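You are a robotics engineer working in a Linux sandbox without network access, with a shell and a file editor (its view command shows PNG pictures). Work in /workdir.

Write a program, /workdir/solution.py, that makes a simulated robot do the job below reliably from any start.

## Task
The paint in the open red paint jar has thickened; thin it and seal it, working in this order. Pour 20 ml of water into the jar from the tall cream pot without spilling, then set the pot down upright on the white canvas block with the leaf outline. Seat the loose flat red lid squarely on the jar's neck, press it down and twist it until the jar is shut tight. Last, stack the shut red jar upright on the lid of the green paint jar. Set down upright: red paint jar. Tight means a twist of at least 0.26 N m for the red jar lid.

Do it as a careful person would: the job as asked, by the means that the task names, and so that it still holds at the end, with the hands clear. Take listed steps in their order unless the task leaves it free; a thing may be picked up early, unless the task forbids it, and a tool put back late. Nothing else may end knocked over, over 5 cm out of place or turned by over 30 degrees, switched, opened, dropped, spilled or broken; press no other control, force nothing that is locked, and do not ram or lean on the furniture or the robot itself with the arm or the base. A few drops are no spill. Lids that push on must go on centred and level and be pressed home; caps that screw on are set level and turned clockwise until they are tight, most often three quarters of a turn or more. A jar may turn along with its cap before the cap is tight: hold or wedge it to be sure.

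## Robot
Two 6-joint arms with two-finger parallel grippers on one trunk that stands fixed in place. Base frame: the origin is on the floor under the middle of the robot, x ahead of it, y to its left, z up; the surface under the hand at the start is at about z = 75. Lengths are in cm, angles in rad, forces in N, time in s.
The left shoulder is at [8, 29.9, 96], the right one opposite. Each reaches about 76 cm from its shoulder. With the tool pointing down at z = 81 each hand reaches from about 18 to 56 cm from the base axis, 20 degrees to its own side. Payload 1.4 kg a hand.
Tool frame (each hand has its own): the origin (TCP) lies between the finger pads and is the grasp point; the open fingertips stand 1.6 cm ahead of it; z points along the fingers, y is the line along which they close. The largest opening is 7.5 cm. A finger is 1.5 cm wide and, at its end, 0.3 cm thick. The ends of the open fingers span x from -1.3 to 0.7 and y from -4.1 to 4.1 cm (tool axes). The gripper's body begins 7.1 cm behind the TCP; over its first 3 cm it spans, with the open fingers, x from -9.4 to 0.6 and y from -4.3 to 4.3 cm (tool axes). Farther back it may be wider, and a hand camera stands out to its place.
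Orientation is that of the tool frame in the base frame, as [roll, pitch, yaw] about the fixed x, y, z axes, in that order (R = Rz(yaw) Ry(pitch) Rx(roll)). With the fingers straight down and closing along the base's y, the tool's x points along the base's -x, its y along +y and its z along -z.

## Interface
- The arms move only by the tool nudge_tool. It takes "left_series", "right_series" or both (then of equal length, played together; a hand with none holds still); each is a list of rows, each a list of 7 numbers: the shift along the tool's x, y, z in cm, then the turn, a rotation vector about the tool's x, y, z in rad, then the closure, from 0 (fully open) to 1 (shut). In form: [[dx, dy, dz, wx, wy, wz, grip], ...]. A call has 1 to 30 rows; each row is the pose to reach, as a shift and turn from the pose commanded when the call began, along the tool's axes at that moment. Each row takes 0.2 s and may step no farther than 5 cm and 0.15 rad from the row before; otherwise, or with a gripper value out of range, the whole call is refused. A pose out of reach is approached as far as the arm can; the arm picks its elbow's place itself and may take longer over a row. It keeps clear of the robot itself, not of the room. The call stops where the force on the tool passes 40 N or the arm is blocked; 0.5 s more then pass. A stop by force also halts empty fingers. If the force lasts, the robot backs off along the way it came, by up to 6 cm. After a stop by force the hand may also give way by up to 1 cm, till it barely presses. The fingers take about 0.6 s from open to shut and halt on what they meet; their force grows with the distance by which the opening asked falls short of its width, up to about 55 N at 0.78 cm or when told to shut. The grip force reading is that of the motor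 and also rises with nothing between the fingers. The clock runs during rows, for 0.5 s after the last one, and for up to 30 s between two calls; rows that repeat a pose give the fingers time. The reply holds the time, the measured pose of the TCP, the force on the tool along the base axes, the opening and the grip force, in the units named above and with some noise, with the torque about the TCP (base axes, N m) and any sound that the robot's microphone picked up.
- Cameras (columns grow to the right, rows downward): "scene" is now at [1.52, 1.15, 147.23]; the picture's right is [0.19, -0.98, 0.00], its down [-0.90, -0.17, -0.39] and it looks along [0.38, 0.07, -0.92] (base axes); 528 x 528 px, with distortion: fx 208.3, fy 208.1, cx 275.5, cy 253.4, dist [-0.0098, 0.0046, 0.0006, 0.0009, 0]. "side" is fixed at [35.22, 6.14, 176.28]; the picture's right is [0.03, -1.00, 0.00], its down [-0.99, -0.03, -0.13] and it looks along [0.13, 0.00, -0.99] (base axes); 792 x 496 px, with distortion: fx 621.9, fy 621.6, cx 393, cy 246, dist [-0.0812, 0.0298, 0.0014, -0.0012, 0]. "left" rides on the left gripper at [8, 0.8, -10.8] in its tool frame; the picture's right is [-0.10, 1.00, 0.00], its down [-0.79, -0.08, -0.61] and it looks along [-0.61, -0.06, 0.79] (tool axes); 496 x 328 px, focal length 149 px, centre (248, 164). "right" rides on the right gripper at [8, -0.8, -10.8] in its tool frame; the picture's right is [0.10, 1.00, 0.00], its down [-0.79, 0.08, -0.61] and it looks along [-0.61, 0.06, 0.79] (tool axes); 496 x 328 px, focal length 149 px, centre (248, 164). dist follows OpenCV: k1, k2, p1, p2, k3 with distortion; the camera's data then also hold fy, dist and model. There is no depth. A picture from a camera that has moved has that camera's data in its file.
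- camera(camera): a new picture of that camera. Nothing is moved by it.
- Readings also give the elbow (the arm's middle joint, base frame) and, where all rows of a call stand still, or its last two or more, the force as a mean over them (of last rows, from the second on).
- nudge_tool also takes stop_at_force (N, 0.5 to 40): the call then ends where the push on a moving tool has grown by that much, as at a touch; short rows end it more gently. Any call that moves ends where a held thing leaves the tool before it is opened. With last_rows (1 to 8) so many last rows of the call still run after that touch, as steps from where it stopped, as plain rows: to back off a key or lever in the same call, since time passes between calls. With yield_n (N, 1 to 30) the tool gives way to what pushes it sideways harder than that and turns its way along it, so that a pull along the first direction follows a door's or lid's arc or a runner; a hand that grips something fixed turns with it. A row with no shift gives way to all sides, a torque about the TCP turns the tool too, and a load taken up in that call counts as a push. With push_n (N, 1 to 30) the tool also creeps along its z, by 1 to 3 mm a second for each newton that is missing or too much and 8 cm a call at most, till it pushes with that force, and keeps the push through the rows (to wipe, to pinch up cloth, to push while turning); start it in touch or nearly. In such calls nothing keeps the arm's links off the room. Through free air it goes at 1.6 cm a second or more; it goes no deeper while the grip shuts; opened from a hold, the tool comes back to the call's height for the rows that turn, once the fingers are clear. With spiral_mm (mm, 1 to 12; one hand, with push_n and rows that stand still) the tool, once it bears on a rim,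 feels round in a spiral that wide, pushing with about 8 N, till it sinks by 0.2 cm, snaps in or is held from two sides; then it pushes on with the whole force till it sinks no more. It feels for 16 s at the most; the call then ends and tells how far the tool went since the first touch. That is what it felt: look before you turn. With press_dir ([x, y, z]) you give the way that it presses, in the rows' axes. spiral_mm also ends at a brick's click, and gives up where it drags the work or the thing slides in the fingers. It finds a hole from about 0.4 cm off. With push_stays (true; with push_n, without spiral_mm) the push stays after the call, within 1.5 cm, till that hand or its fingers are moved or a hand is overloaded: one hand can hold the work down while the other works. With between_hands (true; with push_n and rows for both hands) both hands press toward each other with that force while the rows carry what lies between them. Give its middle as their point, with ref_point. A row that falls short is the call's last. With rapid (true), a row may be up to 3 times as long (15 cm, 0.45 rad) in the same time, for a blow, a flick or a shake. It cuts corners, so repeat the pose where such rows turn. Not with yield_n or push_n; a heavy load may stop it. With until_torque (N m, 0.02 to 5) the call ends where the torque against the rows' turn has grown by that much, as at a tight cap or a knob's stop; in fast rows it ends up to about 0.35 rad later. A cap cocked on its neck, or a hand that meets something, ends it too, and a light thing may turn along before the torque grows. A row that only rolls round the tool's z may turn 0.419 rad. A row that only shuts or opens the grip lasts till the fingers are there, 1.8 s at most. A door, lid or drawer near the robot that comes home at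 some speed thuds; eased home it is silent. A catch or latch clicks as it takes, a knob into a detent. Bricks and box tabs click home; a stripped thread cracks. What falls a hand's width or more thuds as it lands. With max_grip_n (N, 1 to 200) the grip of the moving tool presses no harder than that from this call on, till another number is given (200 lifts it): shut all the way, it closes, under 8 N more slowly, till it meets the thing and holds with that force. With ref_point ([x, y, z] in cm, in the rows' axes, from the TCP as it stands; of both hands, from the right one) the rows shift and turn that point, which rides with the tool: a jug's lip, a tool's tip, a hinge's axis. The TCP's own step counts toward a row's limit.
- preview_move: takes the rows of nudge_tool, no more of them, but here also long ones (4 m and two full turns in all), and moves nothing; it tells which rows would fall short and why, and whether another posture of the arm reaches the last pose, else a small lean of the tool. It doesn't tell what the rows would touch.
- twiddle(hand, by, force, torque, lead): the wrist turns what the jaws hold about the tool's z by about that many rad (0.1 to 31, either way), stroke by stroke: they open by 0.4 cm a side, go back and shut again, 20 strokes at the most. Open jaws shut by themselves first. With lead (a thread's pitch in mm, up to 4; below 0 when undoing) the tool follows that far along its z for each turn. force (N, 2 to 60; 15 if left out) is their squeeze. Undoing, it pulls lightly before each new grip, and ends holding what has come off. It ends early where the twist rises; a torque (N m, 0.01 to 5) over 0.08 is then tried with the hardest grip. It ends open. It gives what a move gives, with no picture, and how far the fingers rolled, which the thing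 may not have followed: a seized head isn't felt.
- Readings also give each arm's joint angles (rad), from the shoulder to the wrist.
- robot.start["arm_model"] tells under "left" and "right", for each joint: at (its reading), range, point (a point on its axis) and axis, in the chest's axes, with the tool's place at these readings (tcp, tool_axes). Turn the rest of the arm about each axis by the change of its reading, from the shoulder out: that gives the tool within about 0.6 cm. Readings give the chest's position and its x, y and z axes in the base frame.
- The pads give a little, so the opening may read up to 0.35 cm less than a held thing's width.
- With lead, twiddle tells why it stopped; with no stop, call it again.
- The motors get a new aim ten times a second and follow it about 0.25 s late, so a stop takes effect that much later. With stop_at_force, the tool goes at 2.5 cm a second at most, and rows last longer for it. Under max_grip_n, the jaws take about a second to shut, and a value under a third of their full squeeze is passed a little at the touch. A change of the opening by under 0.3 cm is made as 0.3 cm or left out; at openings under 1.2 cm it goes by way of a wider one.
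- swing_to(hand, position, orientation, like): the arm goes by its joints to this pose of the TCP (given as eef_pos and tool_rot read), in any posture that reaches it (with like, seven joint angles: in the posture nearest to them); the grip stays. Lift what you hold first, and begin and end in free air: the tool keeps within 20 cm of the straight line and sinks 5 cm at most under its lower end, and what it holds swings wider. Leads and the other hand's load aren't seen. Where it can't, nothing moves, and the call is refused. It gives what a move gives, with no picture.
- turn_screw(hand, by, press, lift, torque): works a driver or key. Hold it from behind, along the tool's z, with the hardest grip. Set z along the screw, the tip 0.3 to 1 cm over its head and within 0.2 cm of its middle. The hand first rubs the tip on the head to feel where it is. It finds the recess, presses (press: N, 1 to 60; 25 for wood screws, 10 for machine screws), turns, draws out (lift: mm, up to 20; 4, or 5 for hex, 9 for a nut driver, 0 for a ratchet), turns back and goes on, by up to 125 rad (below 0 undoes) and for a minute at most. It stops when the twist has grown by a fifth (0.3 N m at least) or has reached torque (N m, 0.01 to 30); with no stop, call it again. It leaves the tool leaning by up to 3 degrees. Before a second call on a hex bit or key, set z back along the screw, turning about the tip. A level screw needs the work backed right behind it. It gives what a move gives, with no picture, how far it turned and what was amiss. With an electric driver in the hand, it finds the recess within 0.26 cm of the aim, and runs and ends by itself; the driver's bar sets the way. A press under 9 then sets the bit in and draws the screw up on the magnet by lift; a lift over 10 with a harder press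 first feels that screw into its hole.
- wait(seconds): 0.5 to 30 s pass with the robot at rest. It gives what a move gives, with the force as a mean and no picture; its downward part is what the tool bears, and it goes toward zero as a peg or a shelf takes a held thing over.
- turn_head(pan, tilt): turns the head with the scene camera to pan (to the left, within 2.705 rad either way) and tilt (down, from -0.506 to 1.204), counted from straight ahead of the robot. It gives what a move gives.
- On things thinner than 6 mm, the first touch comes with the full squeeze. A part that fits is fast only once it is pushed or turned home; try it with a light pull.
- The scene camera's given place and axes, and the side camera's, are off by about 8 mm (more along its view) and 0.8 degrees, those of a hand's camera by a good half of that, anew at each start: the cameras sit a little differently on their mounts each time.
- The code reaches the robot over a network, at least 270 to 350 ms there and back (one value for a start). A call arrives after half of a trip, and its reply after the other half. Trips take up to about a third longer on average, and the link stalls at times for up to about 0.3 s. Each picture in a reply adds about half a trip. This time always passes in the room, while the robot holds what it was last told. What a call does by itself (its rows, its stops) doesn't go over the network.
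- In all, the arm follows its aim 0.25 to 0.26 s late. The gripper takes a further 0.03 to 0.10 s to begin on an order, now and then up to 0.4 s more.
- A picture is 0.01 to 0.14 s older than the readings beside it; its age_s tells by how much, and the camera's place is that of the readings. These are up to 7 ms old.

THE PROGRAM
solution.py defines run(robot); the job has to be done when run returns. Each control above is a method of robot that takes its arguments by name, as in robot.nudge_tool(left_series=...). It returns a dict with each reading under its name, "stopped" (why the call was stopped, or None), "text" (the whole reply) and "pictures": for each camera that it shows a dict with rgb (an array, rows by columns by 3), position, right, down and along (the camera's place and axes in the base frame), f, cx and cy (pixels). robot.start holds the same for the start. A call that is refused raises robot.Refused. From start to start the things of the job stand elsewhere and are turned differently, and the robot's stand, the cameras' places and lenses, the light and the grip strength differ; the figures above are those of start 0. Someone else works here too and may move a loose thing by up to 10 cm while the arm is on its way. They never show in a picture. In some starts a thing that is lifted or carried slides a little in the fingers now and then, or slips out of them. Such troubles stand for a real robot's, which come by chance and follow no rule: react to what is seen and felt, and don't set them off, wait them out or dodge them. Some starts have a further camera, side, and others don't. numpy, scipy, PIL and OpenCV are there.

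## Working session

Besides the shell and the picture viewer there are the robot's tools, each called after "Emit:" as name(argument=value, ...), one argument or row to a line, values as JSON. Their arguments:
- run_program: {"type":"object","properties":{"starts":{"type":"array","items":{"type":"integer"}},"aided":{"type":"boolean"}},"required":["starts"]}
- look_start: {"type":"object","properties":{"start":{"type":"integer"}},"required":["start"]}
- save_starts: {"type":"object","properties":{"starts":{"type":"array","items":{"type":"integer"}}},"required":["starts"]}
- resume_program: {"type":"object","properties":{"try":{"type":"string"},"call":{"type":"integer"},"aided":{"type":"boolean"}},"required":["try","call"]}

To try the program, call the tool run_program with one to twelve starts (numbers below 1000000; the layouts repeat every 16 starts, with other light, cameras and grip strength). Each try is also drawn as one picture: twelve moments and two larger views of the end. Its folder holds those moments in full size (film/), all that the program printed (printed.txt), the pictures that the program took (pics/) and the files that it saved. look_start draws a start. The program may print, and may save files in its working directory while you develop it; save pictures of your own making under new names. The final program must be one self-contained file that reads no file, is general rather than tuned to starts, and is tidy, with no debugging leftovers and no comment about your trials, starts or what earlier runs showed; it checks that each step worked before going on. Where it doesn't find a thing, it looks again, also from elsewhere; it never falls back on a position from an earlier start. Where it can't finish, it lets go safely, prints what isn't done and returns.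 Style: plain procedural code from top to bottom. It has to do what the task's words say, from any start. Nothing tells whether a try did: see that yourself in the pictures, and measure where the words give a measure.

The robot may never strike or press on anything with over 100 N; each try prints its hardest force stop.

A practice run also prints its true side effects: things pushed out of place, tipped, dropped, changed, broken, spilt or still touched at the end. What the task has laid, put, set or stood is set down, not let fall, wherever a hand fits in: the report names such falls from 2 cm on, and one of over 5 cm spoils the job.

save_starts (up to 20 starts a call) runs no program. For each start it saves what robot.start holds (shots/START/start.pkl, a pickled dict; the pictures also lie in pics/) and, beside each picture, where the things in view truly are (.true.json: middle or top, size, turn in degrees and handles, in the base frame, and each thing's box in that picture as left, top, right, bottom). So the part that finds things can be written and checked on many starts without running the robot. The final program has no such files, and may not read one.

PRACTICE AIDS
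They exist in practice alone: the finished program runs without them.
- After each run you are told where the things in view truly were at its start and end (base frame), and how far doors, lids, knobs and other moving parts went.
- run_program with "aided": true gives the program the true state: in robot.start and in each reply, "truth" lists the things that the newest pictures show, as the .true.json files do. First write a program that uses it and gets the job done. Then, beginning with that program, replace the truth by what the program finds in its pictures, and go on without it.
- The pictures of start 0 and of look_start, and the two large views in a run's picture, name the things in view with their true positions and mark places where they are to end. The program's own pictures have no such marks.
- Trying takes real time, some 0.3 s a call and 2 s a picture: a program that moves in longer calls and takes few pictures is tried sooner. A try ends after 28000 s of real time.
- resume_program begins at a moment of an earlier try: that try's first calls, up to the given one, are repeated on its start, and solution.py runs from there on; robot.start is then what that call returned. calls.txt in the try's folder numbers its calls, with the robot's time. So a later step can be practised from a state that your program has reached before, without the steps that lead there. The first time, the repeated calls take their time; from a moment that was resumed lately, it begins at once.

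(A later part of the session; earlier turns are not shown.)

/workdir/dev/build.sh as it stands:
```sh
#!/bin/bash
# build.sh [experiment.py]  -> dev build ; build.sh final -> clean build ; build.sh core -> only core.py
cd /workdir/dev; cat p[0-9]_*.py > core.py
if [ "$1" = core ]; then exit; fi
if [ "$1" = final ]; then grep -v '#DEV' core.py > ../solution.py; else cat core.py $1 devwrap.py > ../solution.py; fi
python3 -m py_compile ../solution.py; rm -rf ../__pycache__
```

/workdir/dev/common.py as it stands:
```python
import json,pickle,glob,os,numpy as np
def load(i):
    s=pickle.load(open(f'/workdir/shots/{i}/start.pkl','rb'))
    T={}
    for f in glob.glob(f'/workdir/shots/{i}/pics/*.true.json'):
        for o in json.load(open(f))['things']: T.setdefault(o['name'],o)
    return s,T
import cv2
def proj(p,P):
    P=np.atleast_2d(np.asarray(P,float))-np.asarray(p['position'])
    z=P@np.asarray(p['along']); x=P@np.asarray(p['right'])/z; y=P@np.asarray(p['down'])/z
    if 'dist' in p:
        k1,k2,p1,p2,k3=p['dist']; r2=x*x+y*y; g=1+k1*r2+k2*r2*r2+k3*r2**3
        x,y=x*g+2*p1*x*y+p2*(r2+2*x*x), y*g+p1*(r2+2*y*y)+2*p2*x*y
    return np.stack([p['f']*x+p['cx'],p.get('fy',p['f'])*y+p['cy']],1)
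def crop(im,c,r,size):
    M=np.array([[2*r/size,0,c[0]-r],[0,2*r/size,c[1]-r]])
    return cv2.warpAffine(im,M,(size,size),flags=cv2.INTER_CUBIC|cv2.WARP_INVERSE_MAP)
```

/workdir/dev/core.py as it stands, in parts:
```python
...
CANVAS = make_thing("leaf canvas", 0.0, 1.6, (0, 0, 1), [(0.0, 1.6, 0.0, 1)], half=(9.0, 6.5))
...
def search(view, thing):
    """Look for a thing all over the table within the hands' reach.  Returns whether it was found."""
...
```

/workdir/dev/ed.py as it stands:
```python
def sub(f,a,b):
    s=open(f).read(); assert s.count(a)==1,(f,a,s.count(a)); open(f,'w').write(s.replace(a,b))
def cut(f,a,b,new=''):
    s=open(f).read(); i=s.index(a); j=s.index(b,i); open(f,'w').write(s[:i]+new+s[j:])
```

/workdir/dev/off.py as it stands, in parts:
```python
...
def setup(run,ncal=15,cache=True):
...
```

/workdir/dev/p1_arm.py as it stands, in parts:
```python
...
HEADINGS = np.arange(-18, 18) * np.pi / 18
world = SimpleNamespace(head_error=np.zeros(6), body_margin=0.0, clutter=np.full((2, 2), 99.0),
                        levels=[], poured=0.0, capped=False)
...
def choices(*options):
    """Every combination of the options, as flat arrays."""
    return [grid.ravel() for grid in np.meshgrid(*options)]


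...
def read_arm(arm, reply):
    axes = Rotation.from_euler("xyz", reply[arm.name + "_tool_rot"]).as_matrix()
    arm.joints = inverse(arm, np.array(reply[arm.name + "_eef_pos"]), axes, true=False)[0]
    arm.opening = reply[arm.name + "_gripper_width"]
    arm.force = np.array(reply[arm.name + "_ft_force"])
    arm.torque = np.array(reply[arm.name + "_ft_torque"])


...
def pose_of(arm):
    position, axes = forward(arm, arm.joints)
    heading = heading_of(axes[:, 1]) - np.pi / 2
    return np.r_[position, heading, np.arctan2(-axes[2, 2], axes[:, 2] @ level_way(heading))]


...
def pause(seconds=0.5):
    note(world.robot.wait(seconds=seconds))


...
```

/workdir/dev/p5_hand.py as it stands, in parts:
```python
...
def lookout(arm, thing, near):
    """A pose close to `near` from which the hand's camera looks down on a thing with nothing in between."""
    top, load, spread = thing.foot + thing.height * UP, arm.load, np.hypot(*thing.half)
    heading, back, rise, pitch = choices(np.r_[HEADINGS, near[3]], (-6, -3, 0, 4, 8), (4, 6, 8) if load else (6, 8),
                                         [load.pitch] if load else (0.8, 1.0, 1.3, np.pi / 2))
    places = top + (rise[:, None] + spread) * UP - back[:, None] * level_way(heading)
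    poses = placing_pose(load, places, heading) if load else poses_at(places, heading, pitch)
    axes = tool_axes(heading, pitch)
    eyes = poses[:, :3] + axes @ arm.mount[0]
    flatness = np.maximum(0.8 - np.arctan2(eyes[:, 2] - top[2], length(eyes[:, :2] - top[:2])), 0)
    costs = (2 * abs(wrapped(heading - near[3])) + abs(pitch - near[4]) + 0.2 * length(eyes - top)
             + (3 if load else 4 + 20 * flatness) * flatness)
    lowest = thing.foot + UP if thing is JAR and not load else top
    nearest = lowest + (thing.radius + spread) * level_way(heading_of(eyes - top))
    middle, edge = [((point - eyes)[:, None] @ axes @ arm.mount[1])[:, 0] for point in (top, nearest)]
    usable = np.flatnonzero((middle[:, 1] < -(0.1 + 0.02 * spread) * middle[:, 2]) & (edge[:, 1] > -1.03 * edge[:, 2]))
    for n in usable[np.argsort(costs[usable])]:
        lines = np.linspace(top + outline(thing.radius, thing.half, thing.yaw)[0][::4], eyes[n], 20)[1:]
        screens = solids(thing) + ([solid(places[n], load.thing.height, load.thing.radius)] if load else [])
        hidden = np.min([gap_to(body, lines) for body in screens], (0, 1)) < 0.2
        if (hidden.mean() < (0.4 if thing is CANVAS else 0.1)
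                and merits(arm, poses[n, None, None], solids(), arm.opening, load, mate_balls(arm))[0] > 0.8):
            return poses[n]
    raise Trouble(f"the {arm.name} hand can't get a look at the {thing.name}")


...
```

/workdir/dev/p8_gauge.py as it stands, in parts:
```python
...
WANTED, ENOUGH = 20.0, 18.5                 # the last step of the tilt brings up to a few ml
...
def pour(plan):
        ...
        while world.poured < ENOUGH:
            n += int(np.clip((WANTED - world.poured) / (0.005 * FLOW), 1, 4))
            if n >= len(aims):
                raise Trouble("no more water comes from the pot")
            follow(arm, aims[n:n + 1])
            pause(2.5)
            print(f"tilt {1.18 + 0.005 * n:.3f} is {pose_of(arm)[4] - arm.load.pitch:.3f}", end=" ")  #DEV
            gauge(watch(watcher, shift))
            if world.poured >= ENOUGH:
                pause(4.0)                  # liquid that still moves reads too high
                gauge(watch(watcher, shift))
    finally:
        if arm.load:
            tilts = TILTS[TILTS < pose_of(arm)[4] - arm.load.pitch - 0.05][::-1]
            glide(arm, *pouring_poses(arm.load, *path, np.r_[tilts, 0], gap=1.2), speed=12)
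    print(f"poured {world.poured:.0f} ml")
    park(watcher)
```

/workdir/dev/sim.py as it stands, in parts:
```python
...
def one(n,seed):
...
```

View /workdir/runs/061_start616/film.png

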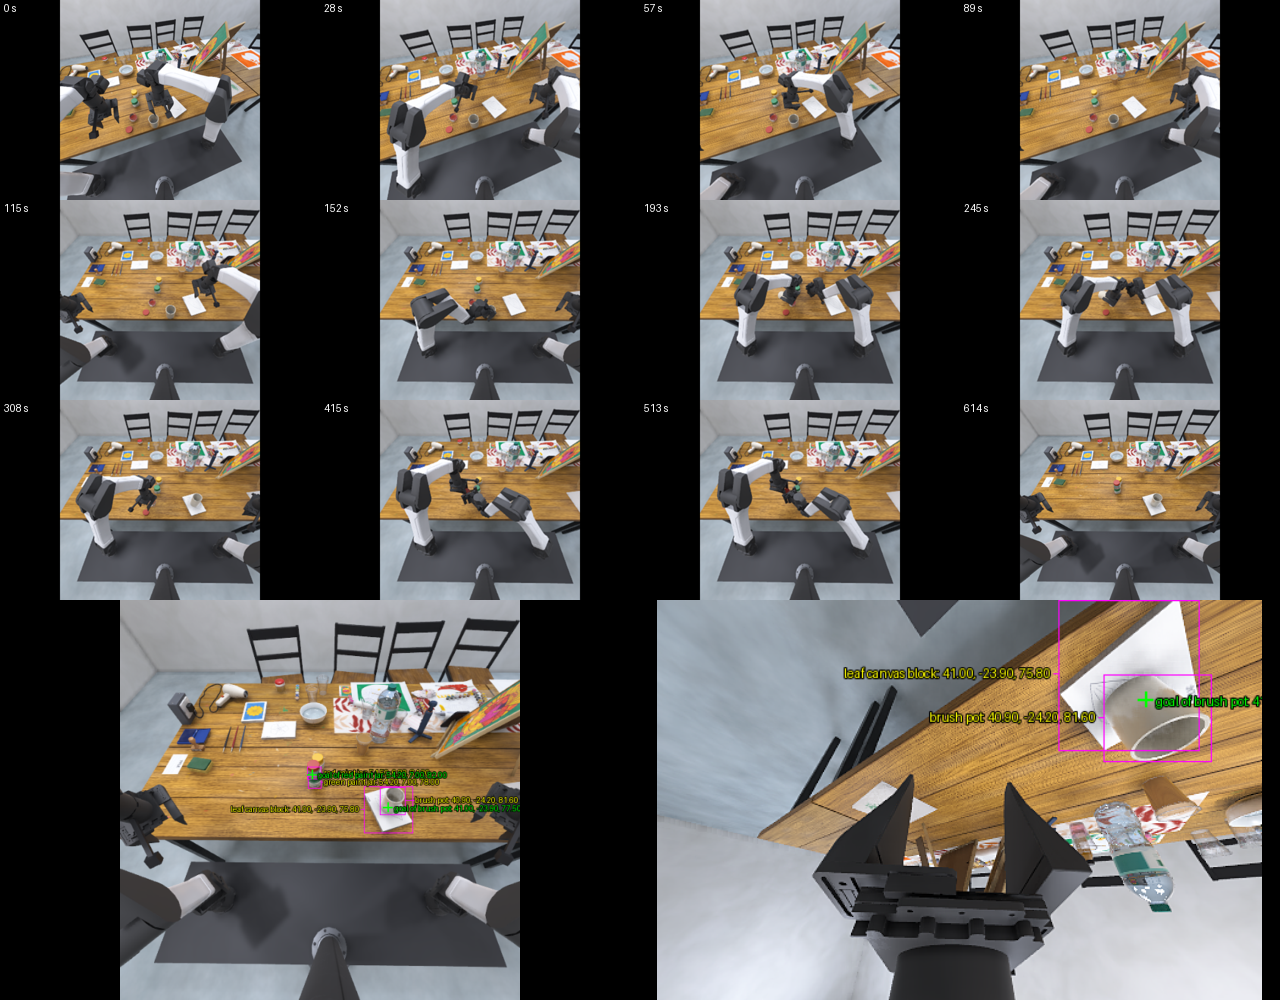

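```bash
cd /workdir/runs/061_start616; ls; ls pics | head -100 | tr '\n' ' '; ls film; sed -n '1,3p;95,135p' calls.txt | cut -c1-140; cat pics/$(ls pics | grep json | tail -3 | head -1)
```

```text
calls.txt
film
film.png
pics
printed.txt
solution.py
000_left.json 000_left.png 000_right.json 000_right.png 000_scene.json 000_scene.png 000_side.json 000_side.png 006_left.json 006_left.png 010_left.json 010_left.png 014_left.json 014_left.png 018_left.json 018_left.png 021_left.json 021_left.png 025_left.json 025_left.png 029_left.json 029_left.png 034_right.json 034_right.png 038_right.json 038_right.png 042_right.json 042_right.png 046_right.json 046_right.png 049_right.json 049_right.png 053_right.json 053_right.png 057_right.json 057_right.png 062_scene.json 062_scene.png 064_scene.json 064_scene.png 068_right.json 068_right.png 073_left.json 073_left.png 077_left.json 077_left.png 080_left.json 080_left.png 085_left.json 085_left.png 087_left.json 087_left.png 092_left.json 092_left.png 094_left.json 094_left.png 102_right.json 102_right.png 103_left.json 103_left.png 106_right.json 106_right.png 120_right.json 120_right.png 123_right.json 123_right.png 126_right.json 126_right.png 130_right.json 130_right.png 133_right.json 133_right.png 137_right.json 137_right.png 140_right.json 140_right.png 143_right.json 143_right.png 147_right.json 147_right.png 150_right.json 150_right.png 153_right.json 153_right.png 157_right.json 157_right.png 160_right.json 160_right.png 163_right.json 163_right.png 166_right.json 166_right.png 174_left.json 174_left.png 185_left.json 185_left.png 189_left.json 189_left.png 192_left.json 192_left.png 00_0s.png
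01_28s.png
02_57s.png
03_89s.png
04_115s.png
05_152s.png
06_193s.png
07_245s.png
08_308s.png
09_415s.png
10_513s.png
11_614s.png
1 2.9 s nudge_tool
2 6.7 s nudge_tool
3 10.1 s nudge_tool
95 189.9 s nudge_tool
96 193.2 s wait
97 193.5 s camera
98 194.6 s nudge_tool
99 197.9 s wait
100 198.2 s camera
101 199.3 s nudge_tool
102 202.6 s wait
103 202.9 s camera
104 204.0 s nudge_tool
105 207.3 s wait
106 207.6 s camera
107 208.7 s nudge_tool
108 212.0 s wait
109 212.3 s camera
110 213.4 s nudge_tool
111 216.7 s wait
112 217.0 s camera
113 218.1 s nudge_tool
114 221.4 s wait
115 221.7 s camera
116 222.8 s nudge_tool
117 226.1 s wait
118 226.4 s camera
119 227.5 s nudge_tool
120 230.8 s wait
121 231.1 s camera
122 232.2 s nudge_tool
123 235.5 s wait
124 235.8 s camera
125 236.9 s nudge_tool
126 240.2 s wait
127 240.5 s camera
128 241.6 s nudge_tool
129 244.9 s wait
130 245.2 s camera
131 246.3 s nudge_tool
132 249.6 s wait
133 249.9 s camera
134 251.0 s nudge_tool
135 254.3 s wait
{"position": [37.99, 17.06, 95.62], "right": [0.5857, 0.8105, -0.0056], "down": [0.4895, -0.3482, 0.7995], "along": [0.6461, -0.471, -0.6007], "f": 148.8, "cx": 248.0, "cy": 164.0, "age_s": 0.041}
```

```bash
cd /workdir/dev && cat > chk.py <<'E'
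# before/after close-ups of the jar, and the last hand picture, of final-build runs
import sys,glob,json,cv2,numpy as np,re
cols=[]
for d in sorted(sum([glob.glob(f'../runs/{a}*') for a in sys.argv[1:]],[])):
    G={}
    for f in sorted(glob.glob(d+'/pics/*_[lr]*.json')):
        G.setdefault((f.split('_')[-1],)+tuple(np.round(np.array(json.load(open(f))['position'])/2)),[]).append(f[:-4]+'png')
    g=max(G.values(),key=len); a,b=[cv2.imread(f) for f in (g[1],g[-1])]
    x=a.astype(float)+8; red=((np.log(x[...,2]/x[...,1])>.45)&(x[...,0]>.7*x[...,1])).astype(np.uint8); red[200:]=0
    n,l,st,c=cv2.connectedComponentsWithStats(cv2.morphologyEx(red,cv2.MORPH_OPEN,np.ones((3,3)))); c=c[1+st[1:,4].argmax()]+(0,8)
    ims=[cv2.resize(cv2.getRectSubPix(i,(130,90),tuple(c)),(260,180),interpolation=cv2.INTER_CUBIC)[::-1,::-1].copy() for i in (a,b)]
    ml=re.findall(r'poured (\d+)',open(d+'/printed.txt').read())
    cv2.putText(ims[0],d.split('start')[1],(2,18),0,.6,(255,0,0),2); cv2.putText(ims[1],','.join(ml)+' ml',(2,18),0,.6,(255,0,0),2)
    cols.append(np.vstack(ims))
while len(cols)%6: cols.append(cols[0]*0)
cv2.imwrite('m.png',np.vstack([np.hstack(cols[i:i+6]) for i in range(0,len(cols),6)]))
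E
python3 chk.py 061
```

```text
(no output)
```

View /workdir/dev/m.png

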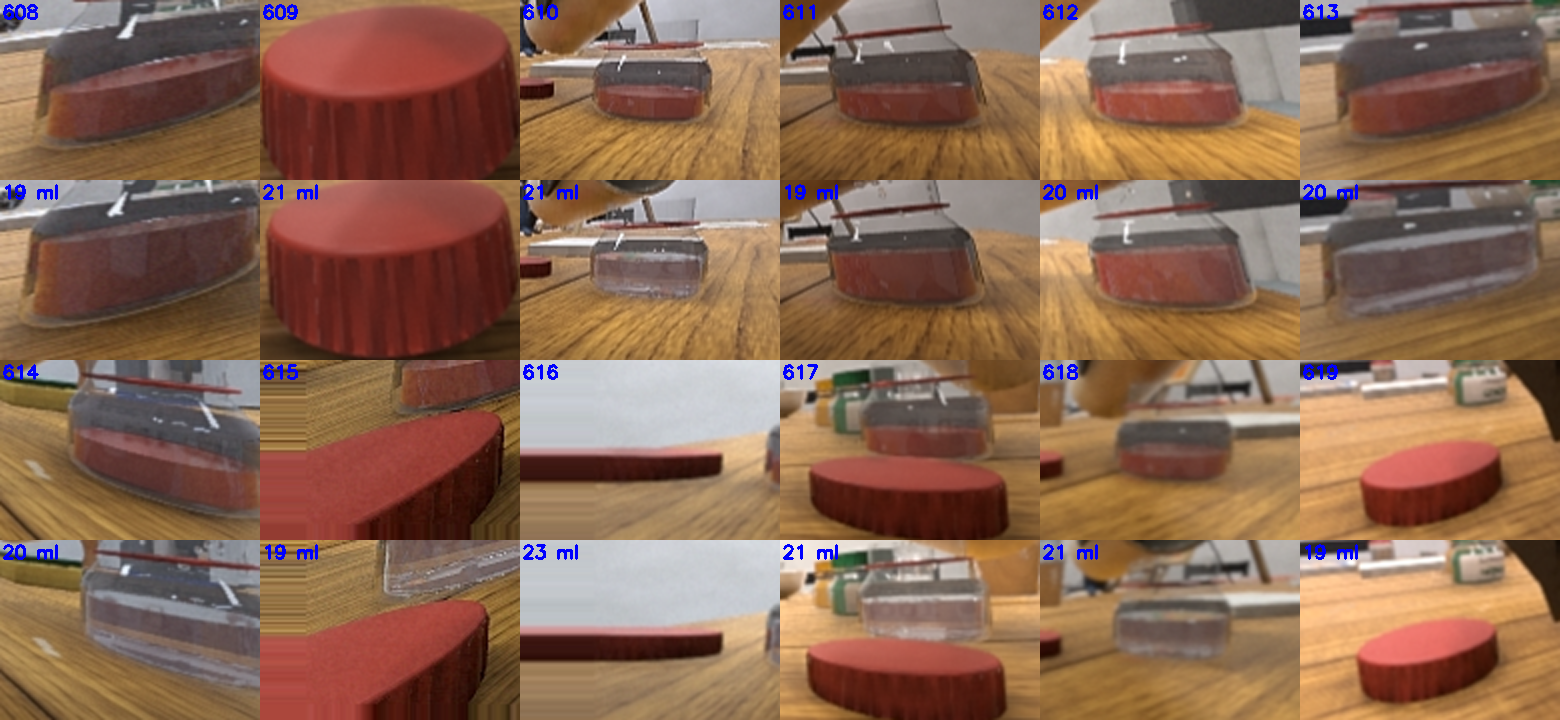

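```bash
cd /workdir/dev && python3 - <<'E'
from ed import *
sub('chk.py',"c=c[1+st[1:,4].argmax()]+(0,8)","""up=(b[...,2].astype(float)-a[...,2]>15)&(a.max(2)<110); sc=[(st[i,4]>150)*(up&(cv2.dilate((l==i).astype(np.uint8),np.ones((13,3)))>0)&(l!=i)).sum()/st[i,2] for i in range(1,n)]; c=c[1+np.argmax(sc)]+(0,8)""")
E
python3 chk.py 061
```

```text
(no output)
```

View /workdir/dev/m.png

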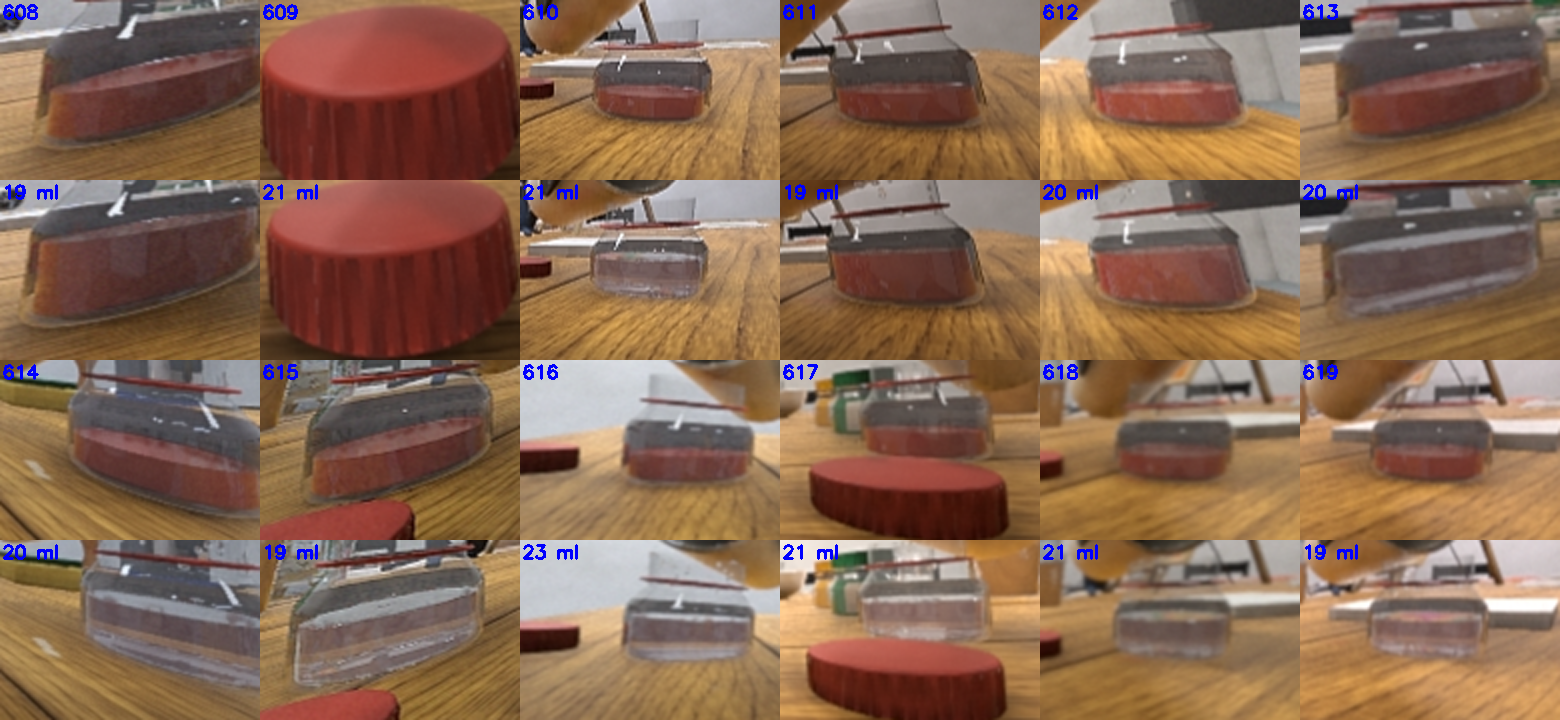

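```bash
cd /workdir/dev && python3 - <<'E'
import glob,json,cv2,numpy as np
d='../runs/061_start609'; G={}
for f in sorted(glob.glob(d+'/pics/*_[lr]*.json')):
    G.setdefault((f.split('_')[-1],)+tuple(np.round(np.array(json.load(open(f))['position'])/2)),[]).append(f[:-4]+'png')
g=max(G.values(),key=len); cv2.imwrite('m.png',np.hstack([cv2.resize(cv2.imread(f),None,fx=1.5,fy=1.5)[::-1,::-1] for f in (g[1],g[-1])]))
E
```

```text
(no output)
```

View /workdir/dev/m.png

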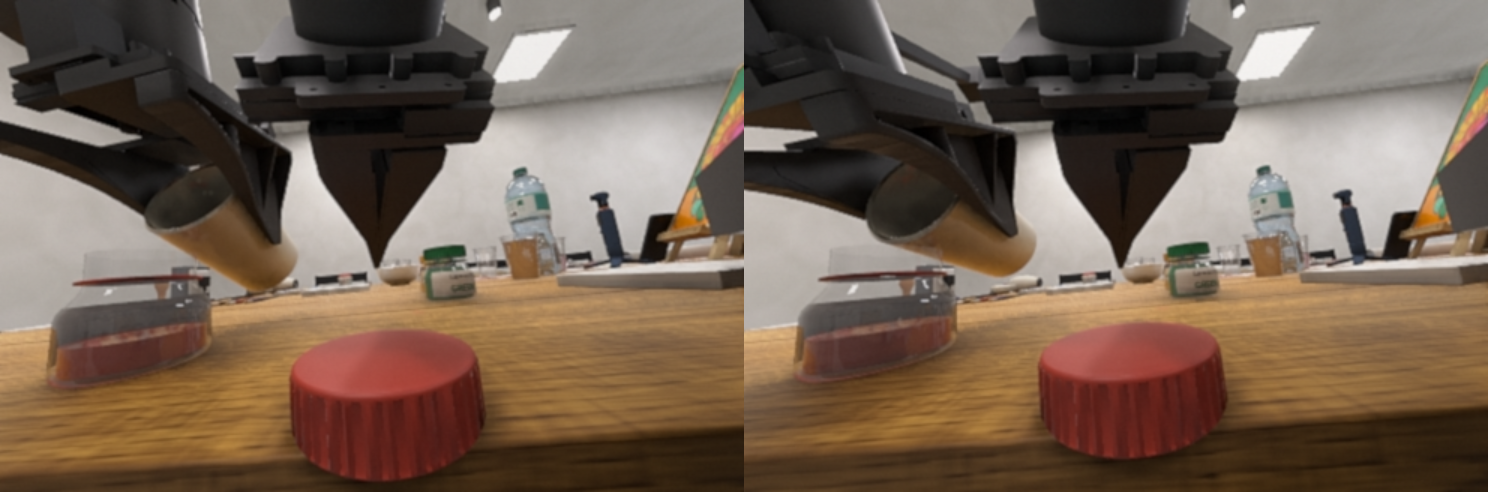

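```bash
cd /workdir/dev && python3 - <<'E'
import glob,json,cv2,numpy as np
d='../runs/061_start609'; ims=[]
for f in sorted(glob.glob(d+'/pics/*_right.json')):
    j=json.load(open(f))
    if j['position'][2]<82:
        print(f[-14:],j['position'],j['along']); im=cv2.resize(cv2.imread(f[:-4]+'png')[::-1,::-1][120:280,10:200],None,fx=1.3,fy=1.3); cv2.putText(im,f[-14:-11],(2,18),0,.6,(255,0,0),2); ims.append(im)
while len(ims)%6: ims.append(ims[0]*0)
cv2.imwrite('m.png',np.vstack([np.hstack(ims[i:i+6]) for i in range(0,len(ims),6)]))
E
```

```text
096_right.json [27.79, -32.96, 81.57] [0.2232, 0.9739, -0.0416]
```

View /workdir/dev/m.png

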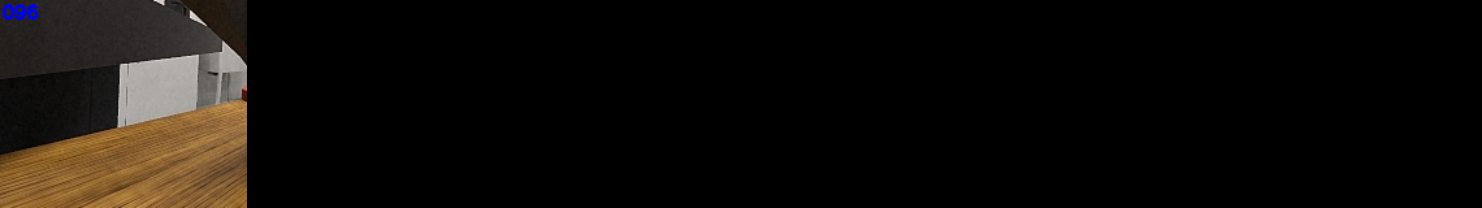

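```bash
cd /workdir/dev && python3 - <<'E'
import glob,json,cv2,numpy as np
d='../runs/061_start609'; ims=[]
for f in sorted(glob.glob(d+'/pics/*_left.json')):
    j=json.load(open(f))
    if j['position'][2]<82:
        print(f[-13:],j['position'],j['along']); im=cv2.resize(cv2.imread(f[:-4]+'png')[::-1,::-1][120:280,10:200],None,fx=1.3,fy=1.3); cv2.putText(im,f[-13:-10],(2,18),0,.6,(255,0,0),2); ims.append(im)
while len(ims)%6: ims.append(ims[0]*0)
cv2.imwrite('m.png',np.vstack([np.hstack(ims[i:i+6]) for i in range(0,len(ims),6)]))
E
```

```text
106_left.json [21.93, -3.27, 79.22] [0.7339, -0.6554, 0.1786]
111_left.json [21.91, -3.23, 79.19] [0.734, -0.6556, 0.1776]
125_left.json [21.87, -3.16, 79.11] [0.734, -0.6559, 0.1759]
129_left.json [21.86, -3.14, 79.09] [0.734, -0.656, 0.1754]
132_left.json [21.85, -3.13, 79.08] [0.7341, -0.6561, 0.175]
135_left.json [21.85, -3.12, 79.06] [0.7341, -0.6562, 0.1746]
139_left.json [21.86, -3.12, 79.06] [0.7343, -0.6561, 0.1743]
142_left.json [21.86, -3.11, 79.04] [0.7343, -0.6562, 0.174]
146_left.json [21.85, -3.1, 79.03] [0.7343, -0.6562, 0.1736]
149_left.json [21.85, -3.09, 79.02] [0.7344, -0.6563, 0.1734]
152_left.json [21.85, -3.08, 79.01] [0.7344, -0.6563, 0.1731]
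156_left.json [21.84, -3.1, 79.0] [0.7344, -0.6565, 0.1727]
159_left.json [21.84, -3.09, 78.99] [0.7344, -0.6565, 0.1724]
162_left.json [21.84, -3.09, 78.98] [0.7344, -0.6566, 0.1722]
166_left.json [21.84, -3.08, 78.97] [0.7344, -0.6566, 0.172]
169_left.json [21.83, -3.08, 78.96] [0.7344, -0.6567, 0.1719]
171_left.json [21.83, -3.07, 78.95] [0.7344, -0.6567, 0.1717]
```

View /workdir/dev/m.png

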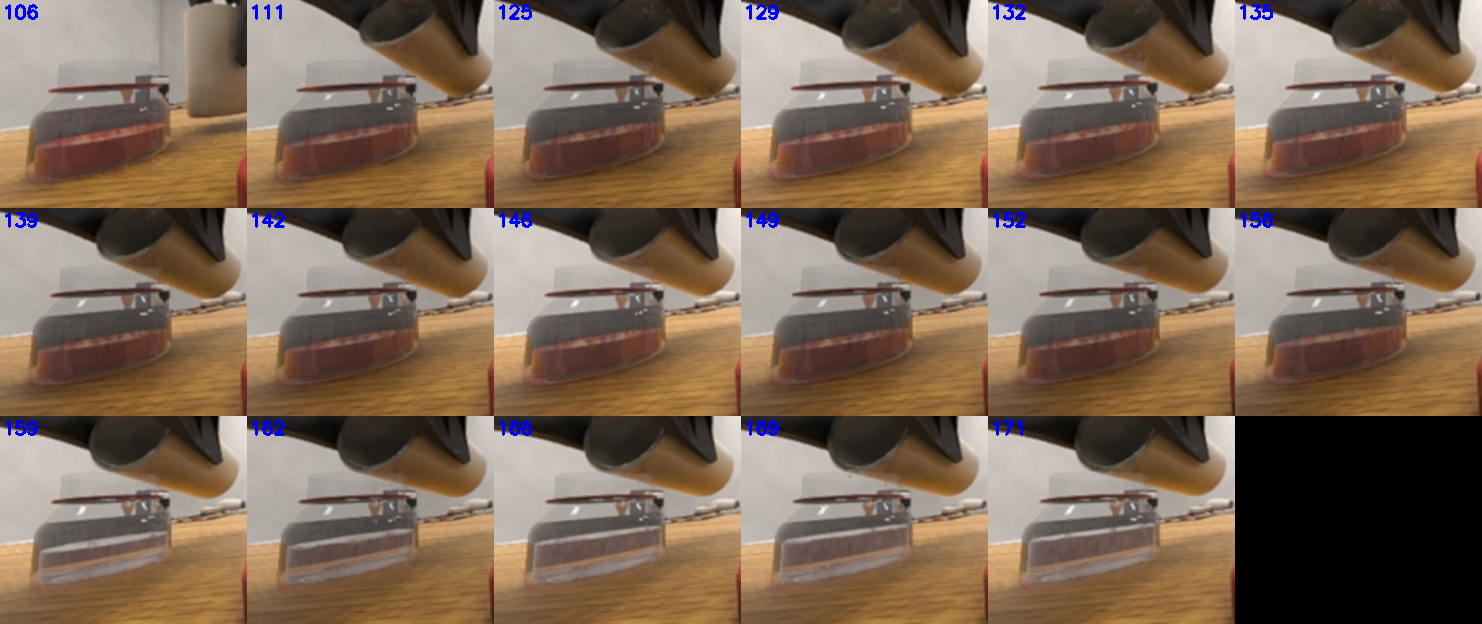

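```bash
cd /workdir/dev && cat > t95.py <<'E'
from off import *
import sys,re
for run in sys.argv[1:]:
    D,V,T=setup(run); txt=open(f'../runs/{run}/debug.txt').read()
    k=int(re.search(r'#(\d+) the .* slipped from the (\S+)',txt)[1]); a=getattr(world,re.search(r'slipped from the (\S+)',txt)[1]); print(run,k)
    for i in range(k-6,k+3):
        e=D['log'][i]; r=e['reply']
        if a.name+'_eef_pos' in r:
            read_arm(a,r); print(' ',i+1,e['name'],len(e['kw'].get(a.name+'_series',[])),r['time_s'],pose_of(a),a.opening,r['stopped'],[l for l in r['text'].split('\n') if 'ound' in l or 'heard' in l])
    print(' jar',[(v.call,v.truth['red paint jar']['centre'],v.truth['red paint jar']['tilt']) for v in V if k-12<v.call<k+20])
E
python3 t95.py 059_start403 057_start303 047_start214 047_start212
```

```text
059_start403 357
  352 nudge_tool 5 673.2 [39.21 16.9  81.53 -0.35  0.79] 7.51 None []
  353 nudge_tool 1 674.3 [39.19 17.08 81.46 -0.36  0.8 ] 7.51 None []
  354 nudge_tool 8 676.8 [42.01 16.02 78.18 -0.35  0.8 ] 7.51 None []
  355 nudge_tool 1 678.5 [42.07 15.96 78.25 -0.34  0.8 ] 5.83 None []
  356 nudge_tool 5 680.3 [42.64 15.83 80.06 -0.34  0.77] 5.83 None []
  357 nudge_tool 18 683.6 [53.88 10.11 87.95 -0.34  0.77] 5.29 stopped in row 12 (left hand): the held thing left the tool; the commanded pose is now the measured one []
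  358 nudge_tool 4 685.2 [53.71 10.18 87.73 -0.34  0.78] 5.29 None []
  359 nudge_tool 1 686.4 [53.7  10.19 87.72 -0.34  0.78] 7.49 None []
  360 nudge_tool 11 689.5 [48.26 12.32 93.22 -0.34  0.78] 7.49 None []
 jar [(350, [43.1, 15.7, 78.0], 0), (363, [52.5, 10.2, 78.0], 0), (367, [52.5, 10.2, 78.0], 0), (376, [59.4, 7.1, 90.8], 1)]
057_start303 384
  379 nudge_tool 5 717.7 [41.49 13.74 81.31 -0.52  0.8 ] 7.49 None []
  380 nudge_tool 8 720.1 [44.29 12.05 78.24 -0.53  0.8 ] 7.49 None []
  381 nudge_tool 1 721.2 [44.25 12.17 78.22 -0.52  0.8 ] 7.49 None []
  382 nudge_tool 1 723.2 [44.23 12.15 78.21 -0.52  0.8 ] 5.81 None []
  383 nudge_tool 5 725.0 [44.8  11.87 80.05 -0.52  0.77] 5.81 None []
  384 nudge_tool 18 727.8 [49.67  6.33 84.65 -0.45  0.75] 5.23 stopped in row 8 (left hand): the held thing left the tool; the commanded pose is now the measured one []
  385 nudge_tool 4 729.4 [49.45  6.47 84.37 -0.46  0.76] 5.23 None []
  386 nudge_tool 1 730.7 [49.43  6.43 84.37 -0.45  0.76] 7.49 None []
  387 nudge_tool 11 733.7 [44.18  8.92 89.81 -0.45  0.76] 7.49 None []
 jar [(377, [44.9, 11.8, 78.0], 0), (390, [48.8, 7.8, 78.0], 0), (394, [48.8, 7.8, 78.0], 0)]
047_start214 358
  353 nudge_tool 5 751.4 [42.93 13.04 81.53 -0.35  0.79] 7.5 None []
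  354 nudge_tool 1 752.7 [42.78 13.04 81.34 -0.35  0.8 ] 7.5 None []
  355 nudge_tool 8 755.1 [45.72 12.   78.23 -0.35  0.8 ] 7.5 None []
  356 nudge_tool 1 756.3 [45.83 11.93 78.33 -0.35  0.79] 5.73 None []
  357 nudge_tool 5 758.1 [46.21 11.76 80.01 -0.35  0.78] 5.73 None []
  358 nudge_tool 24 760.8 [50.22  4.15 83.21 -0.35  0.75] 5.26 stopped in row 8 (left hand): the held thing left the tool; the commanded pose is now the measured one []
  359 nudge_tool 4 762.5 [50.05  4.26 83.   -0.35  0.76] 5.26 None []
  360 nudge_tool 1 763.7 [50.06  4.27 82.99 -0.35  0.76] 7.48 None []
  361 nudge_tool 10 766.5 [44.51  6.29 88.38 -0.35  0.76] 7.48 None []
 jar [(351, [46.0, 11.8, 78.0], 0), (364, [49.6, 5.4, 78.0], 0), (368, [49.6, 5.4, 78.0], 0), (377, [60.6, 10.9, 88.8], 0)]
047_start212 68
  63 nudge_tool 5 145.5 [51.33 -1.31 82.1  -1.39  0.99] 7.5 None []
  64 nudge_tool 1 146.6 [51.3  -1.22 81.95 -1.4   1.  ] 7.5 None []
  65 nudge_tool 8 149.0 [51.71 -3.71 78.13 -1.4   1.  ] 7.5 None []
  66 nudge_tool 1 150.8 [51.82 -3.77 78.14 -1.39  1.  ] 5.85 None []
  67 nudge_tool 5 152.7 [52.07 -3.94 79.87 -1.39  0.99] 5.85 None []
  68 nudge_tool 30 155.7 [53.96  2.46 80.65 -1.08  0.96] 5.21 stopped in row 9 (left hand): the held thing left the tool; the commanded pose is now the measured one []
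  69 nudge_tool 3 157.1 [53.75  2.52 80.4  -1.08  0.96] 5.21 None []
  70 nudge_tool 1 158.4 [53.76  2.54 80.4  -1.08  0.96] 7.5 None []
  71 nudge_tool 10 161.2 [51.43  6.61 86.78 -1.07  0.97] 7.5 None []
 jar [(61, [50.8, -2.9, 78.0], 0), (74, [53.2, 2.2, 78.0], 0), (77, [53.2, 2.2, 78.0], 0), (81, [53.2, 2.2, 78.0], 0), (86, [53.2, 2.2, 78.0], 0)]
```

```bash
cd /workdir/dev && python3 - <<'E'
from ed import *
sub('p8_gauge.py','''            if world.poured >= ENOUGH:
                pause(4.0)                  # liquid that still moves reads too high
''','''            if world.poured > WANTED - 5:
                pause(4.0)                  # let the trickle end and the liquid come to rest
''')
E
./build.sh core; (timeout 560 python3 sim.py a:100 a:101 > /tmp/sim0.txt) & (timeout 560 python3 sim.py a:102 a:103 > /tmp/sim1.txt); wait; cat /tmp/sim0.txt /tmp/sim1.txt | grep -v "gap [-0-9.]* done *$" | cut -c1-330; cat /tmp/sim0.txt /tmp/sim1.txt | wc -l
```

```text
12:101 0s grips 0 gap 9.0 the right hand can't get a look at the leaf canvas | not done: pouring 20 ml of water into the red jar; standing the pot on the leaf canvas; sh lid[34.81 -1.66] jar[51.82  2.08] pot[ 30.37 -19.29] jar[ 40.78 -23.32] vas[ 17.76 -35.66]
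12:103 0s grips 0 gap 9.0 the right hand can't get a look at the leaf canvas | not done: pouring 20 ml of water into the red jar; standing the pot on the leaf canvas; sh lid[ 29.01 -10.63] jar[38.   -5.98] pot[ 18.49 -25.46] jar[ 26.73 -32.99] vas[  1.28 -32.26]
64
```

```bash
cd /workdir/dev && cat > t96.py <<'E'
import sim,core
core.check_canvas=lambda:0
for a in ((12,101),(12,103)): sim.one(*a)
E
python3 t96.py | cut -c1-300; grep -h "sight leaf canvas\|isn't where" ../runs/0[456]*/debug.txt | grep -c "isn't"; grep -H "isn't where" ../runs/0[456]*/debug.txt | sed 's#../runs/##; s#/debug.txt##' | head -20
```

```text
12:101 7s grips 6 gap -0.3 done 
12:103 1s grips 0 gap 3.3 no way to pour from the pot into the jar | not done: pouring 20 ml of water into the red jar; standing the pot on the leaf canvas; sh lid[ 29.01 -10.63] jar[38.   -5.98] pot[ 18.49 -25.46] jar[ 26.73 -32.99] vas[  1.28 -32.26]
6
047_start213:#96 the pot isn't where it was
047_start215:#92 the pot isn't where it was
057_start301:#151 the pot isn't where it was
057_start305:#64 the pot isn't where it was
057_start305:#122 the pot isn't where it was
057_start309:#132 the red jar isn't where it was
```

```bash
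cd /workdir/dev && python3 - <<'E'
from ed import *
sub('p5_hand.py','''    heading, back, rise, pitch = choices(np.r_[HEADINGS, near[3]], (-6, -3, 0, 4, 8), (4, 6, 8) if load else (6, 8),
''','''    backs = (-6, -3, 0, 4, 8) + (-12, 14) * (thing is CANVAS)
    heading, back, rise, pitch = choices(np.r_[HEADINGS, near[3]], backs, (4, 6, 8) if load else (6, 8),
''')
E
./build.sh core; (timeout 560 python3 sim.py 12:101 12:103 a:104 a:105 a:108 a:110 > /tmp/sim0.txt) & (timeout 560 python3 sim.py a:106 a:107 a:109 a:111 > /tmp/sim1.txt); wait; cat /tmp/sim0.txt /tmp/sim1.txt | grep -v "gap [-0-9.]* done *$" | cut -c1-330; cat /tmp/sim0.txt /tmp/sim1.txt | wc -l
```

```text
12:101 1s grips 0 gap 9.0 the right hand can't get a look at the leaf canvas | not done: pouring 20 ml of water into the red jar; standing the pot on the leaf canvas; sh lid[34.81 -1.66] jar[51.82  2.08] pot[ 30.37 -19.29] jar[ 40.78 -23.32] vas[ 17.76 -35.66]
12:103 1s grips 0 gap 9.0 the right hand can't get a look at the leaf canvas | not done: pouring 20 ml of water into the red jar; standing the pot on the leaf canvas; sh lid[ 29.01 -10.63] jar[38.   -5.98] pot[ 18.49 -25.46] jar[ 26.73 -32.99] vas[  1.28 -32.26]
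14:105 4s grips 5 gap -0.3 no hand can bring the red lid to [38  4 75] | done lid[21.75 17.91] jar[36.35 29.24] pot[27.02  5.37] jar[48.46 18.65] vas[ 49.13 -17.15]
1:110 129s grips 1 gap 1.5 no hand can bring the pot to [ 14.1 -43.9  76.6] | no hand can bring the pot to [ 14.1 -44.   76.6] | no hand can bring the pot to [ 14.  -43.8  76.6] | no hand can bring the pot to [ 14.1 -43.4  76.6] | no hand can bring the pot to [ 14.1 -44.1  76.6] | no hand can bring the pot to [ 14.  -43.9  76.6]
6:106 5s grips 7 gap -0.4 the right hand has no clear way to [37.3 10.9 86.4] | done lid[35.55 26.25] jar[56.17 32.57] pot[39.46  8.57] jar[57.95 11.31] vas[ 42.15 -11.75]
9:107 7s grips 7 gap -0.4 the right hand has no clear way to [37.4 12.  86.4] | done lid[37.03 11.77] jar[54.88 24.22] pot[36.16 -0.87] jar[57.23  3.18] vas[ 39.92 -27.53]
9:109 6s grips 7 gap -0.4 the right hand has no clear way to [37.  11.4 86.4] | done lid[32.53 11.87] jar[55.72 25.54] pot[35.69  0.23] jar[57.07  2.07] vas[ 36.65 -26.68]
7:111 3s grips 5 gap -0.3 the left hand has no clear way to [ 39.  -12.4  84.4] | done lid[ 38.9 -11.8] jar[38.02  3.59] pot[ 48.97 -23.45] jar[ 57.96 -13.04] vas[ 36.26 -38.22]
130
```

```bash
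cd /workdir/dev && python3 - <<'E'
from ed import *
sub('p5_hand.py','''    backs = (-6, -3, 0, 4, 8) + (-12, 14) * (thing is CANVAS)
    heading, back, rise, pitch = choices(np.r_[HEADINGS, near[3]], backs, (4, 6, 8) if load else (6, 8),
''','''    heading, back, rise, pitch = choices(np.r_[HEADINGS, near[3]], (-6, -3, 0, 4, 8), (4, 6, 8) if load else (6, 8),
''')
E
cp ../runs/061_start608/solution.py bak/final_061.py; ./build.sh x0.py
```

```text
(no output)
```

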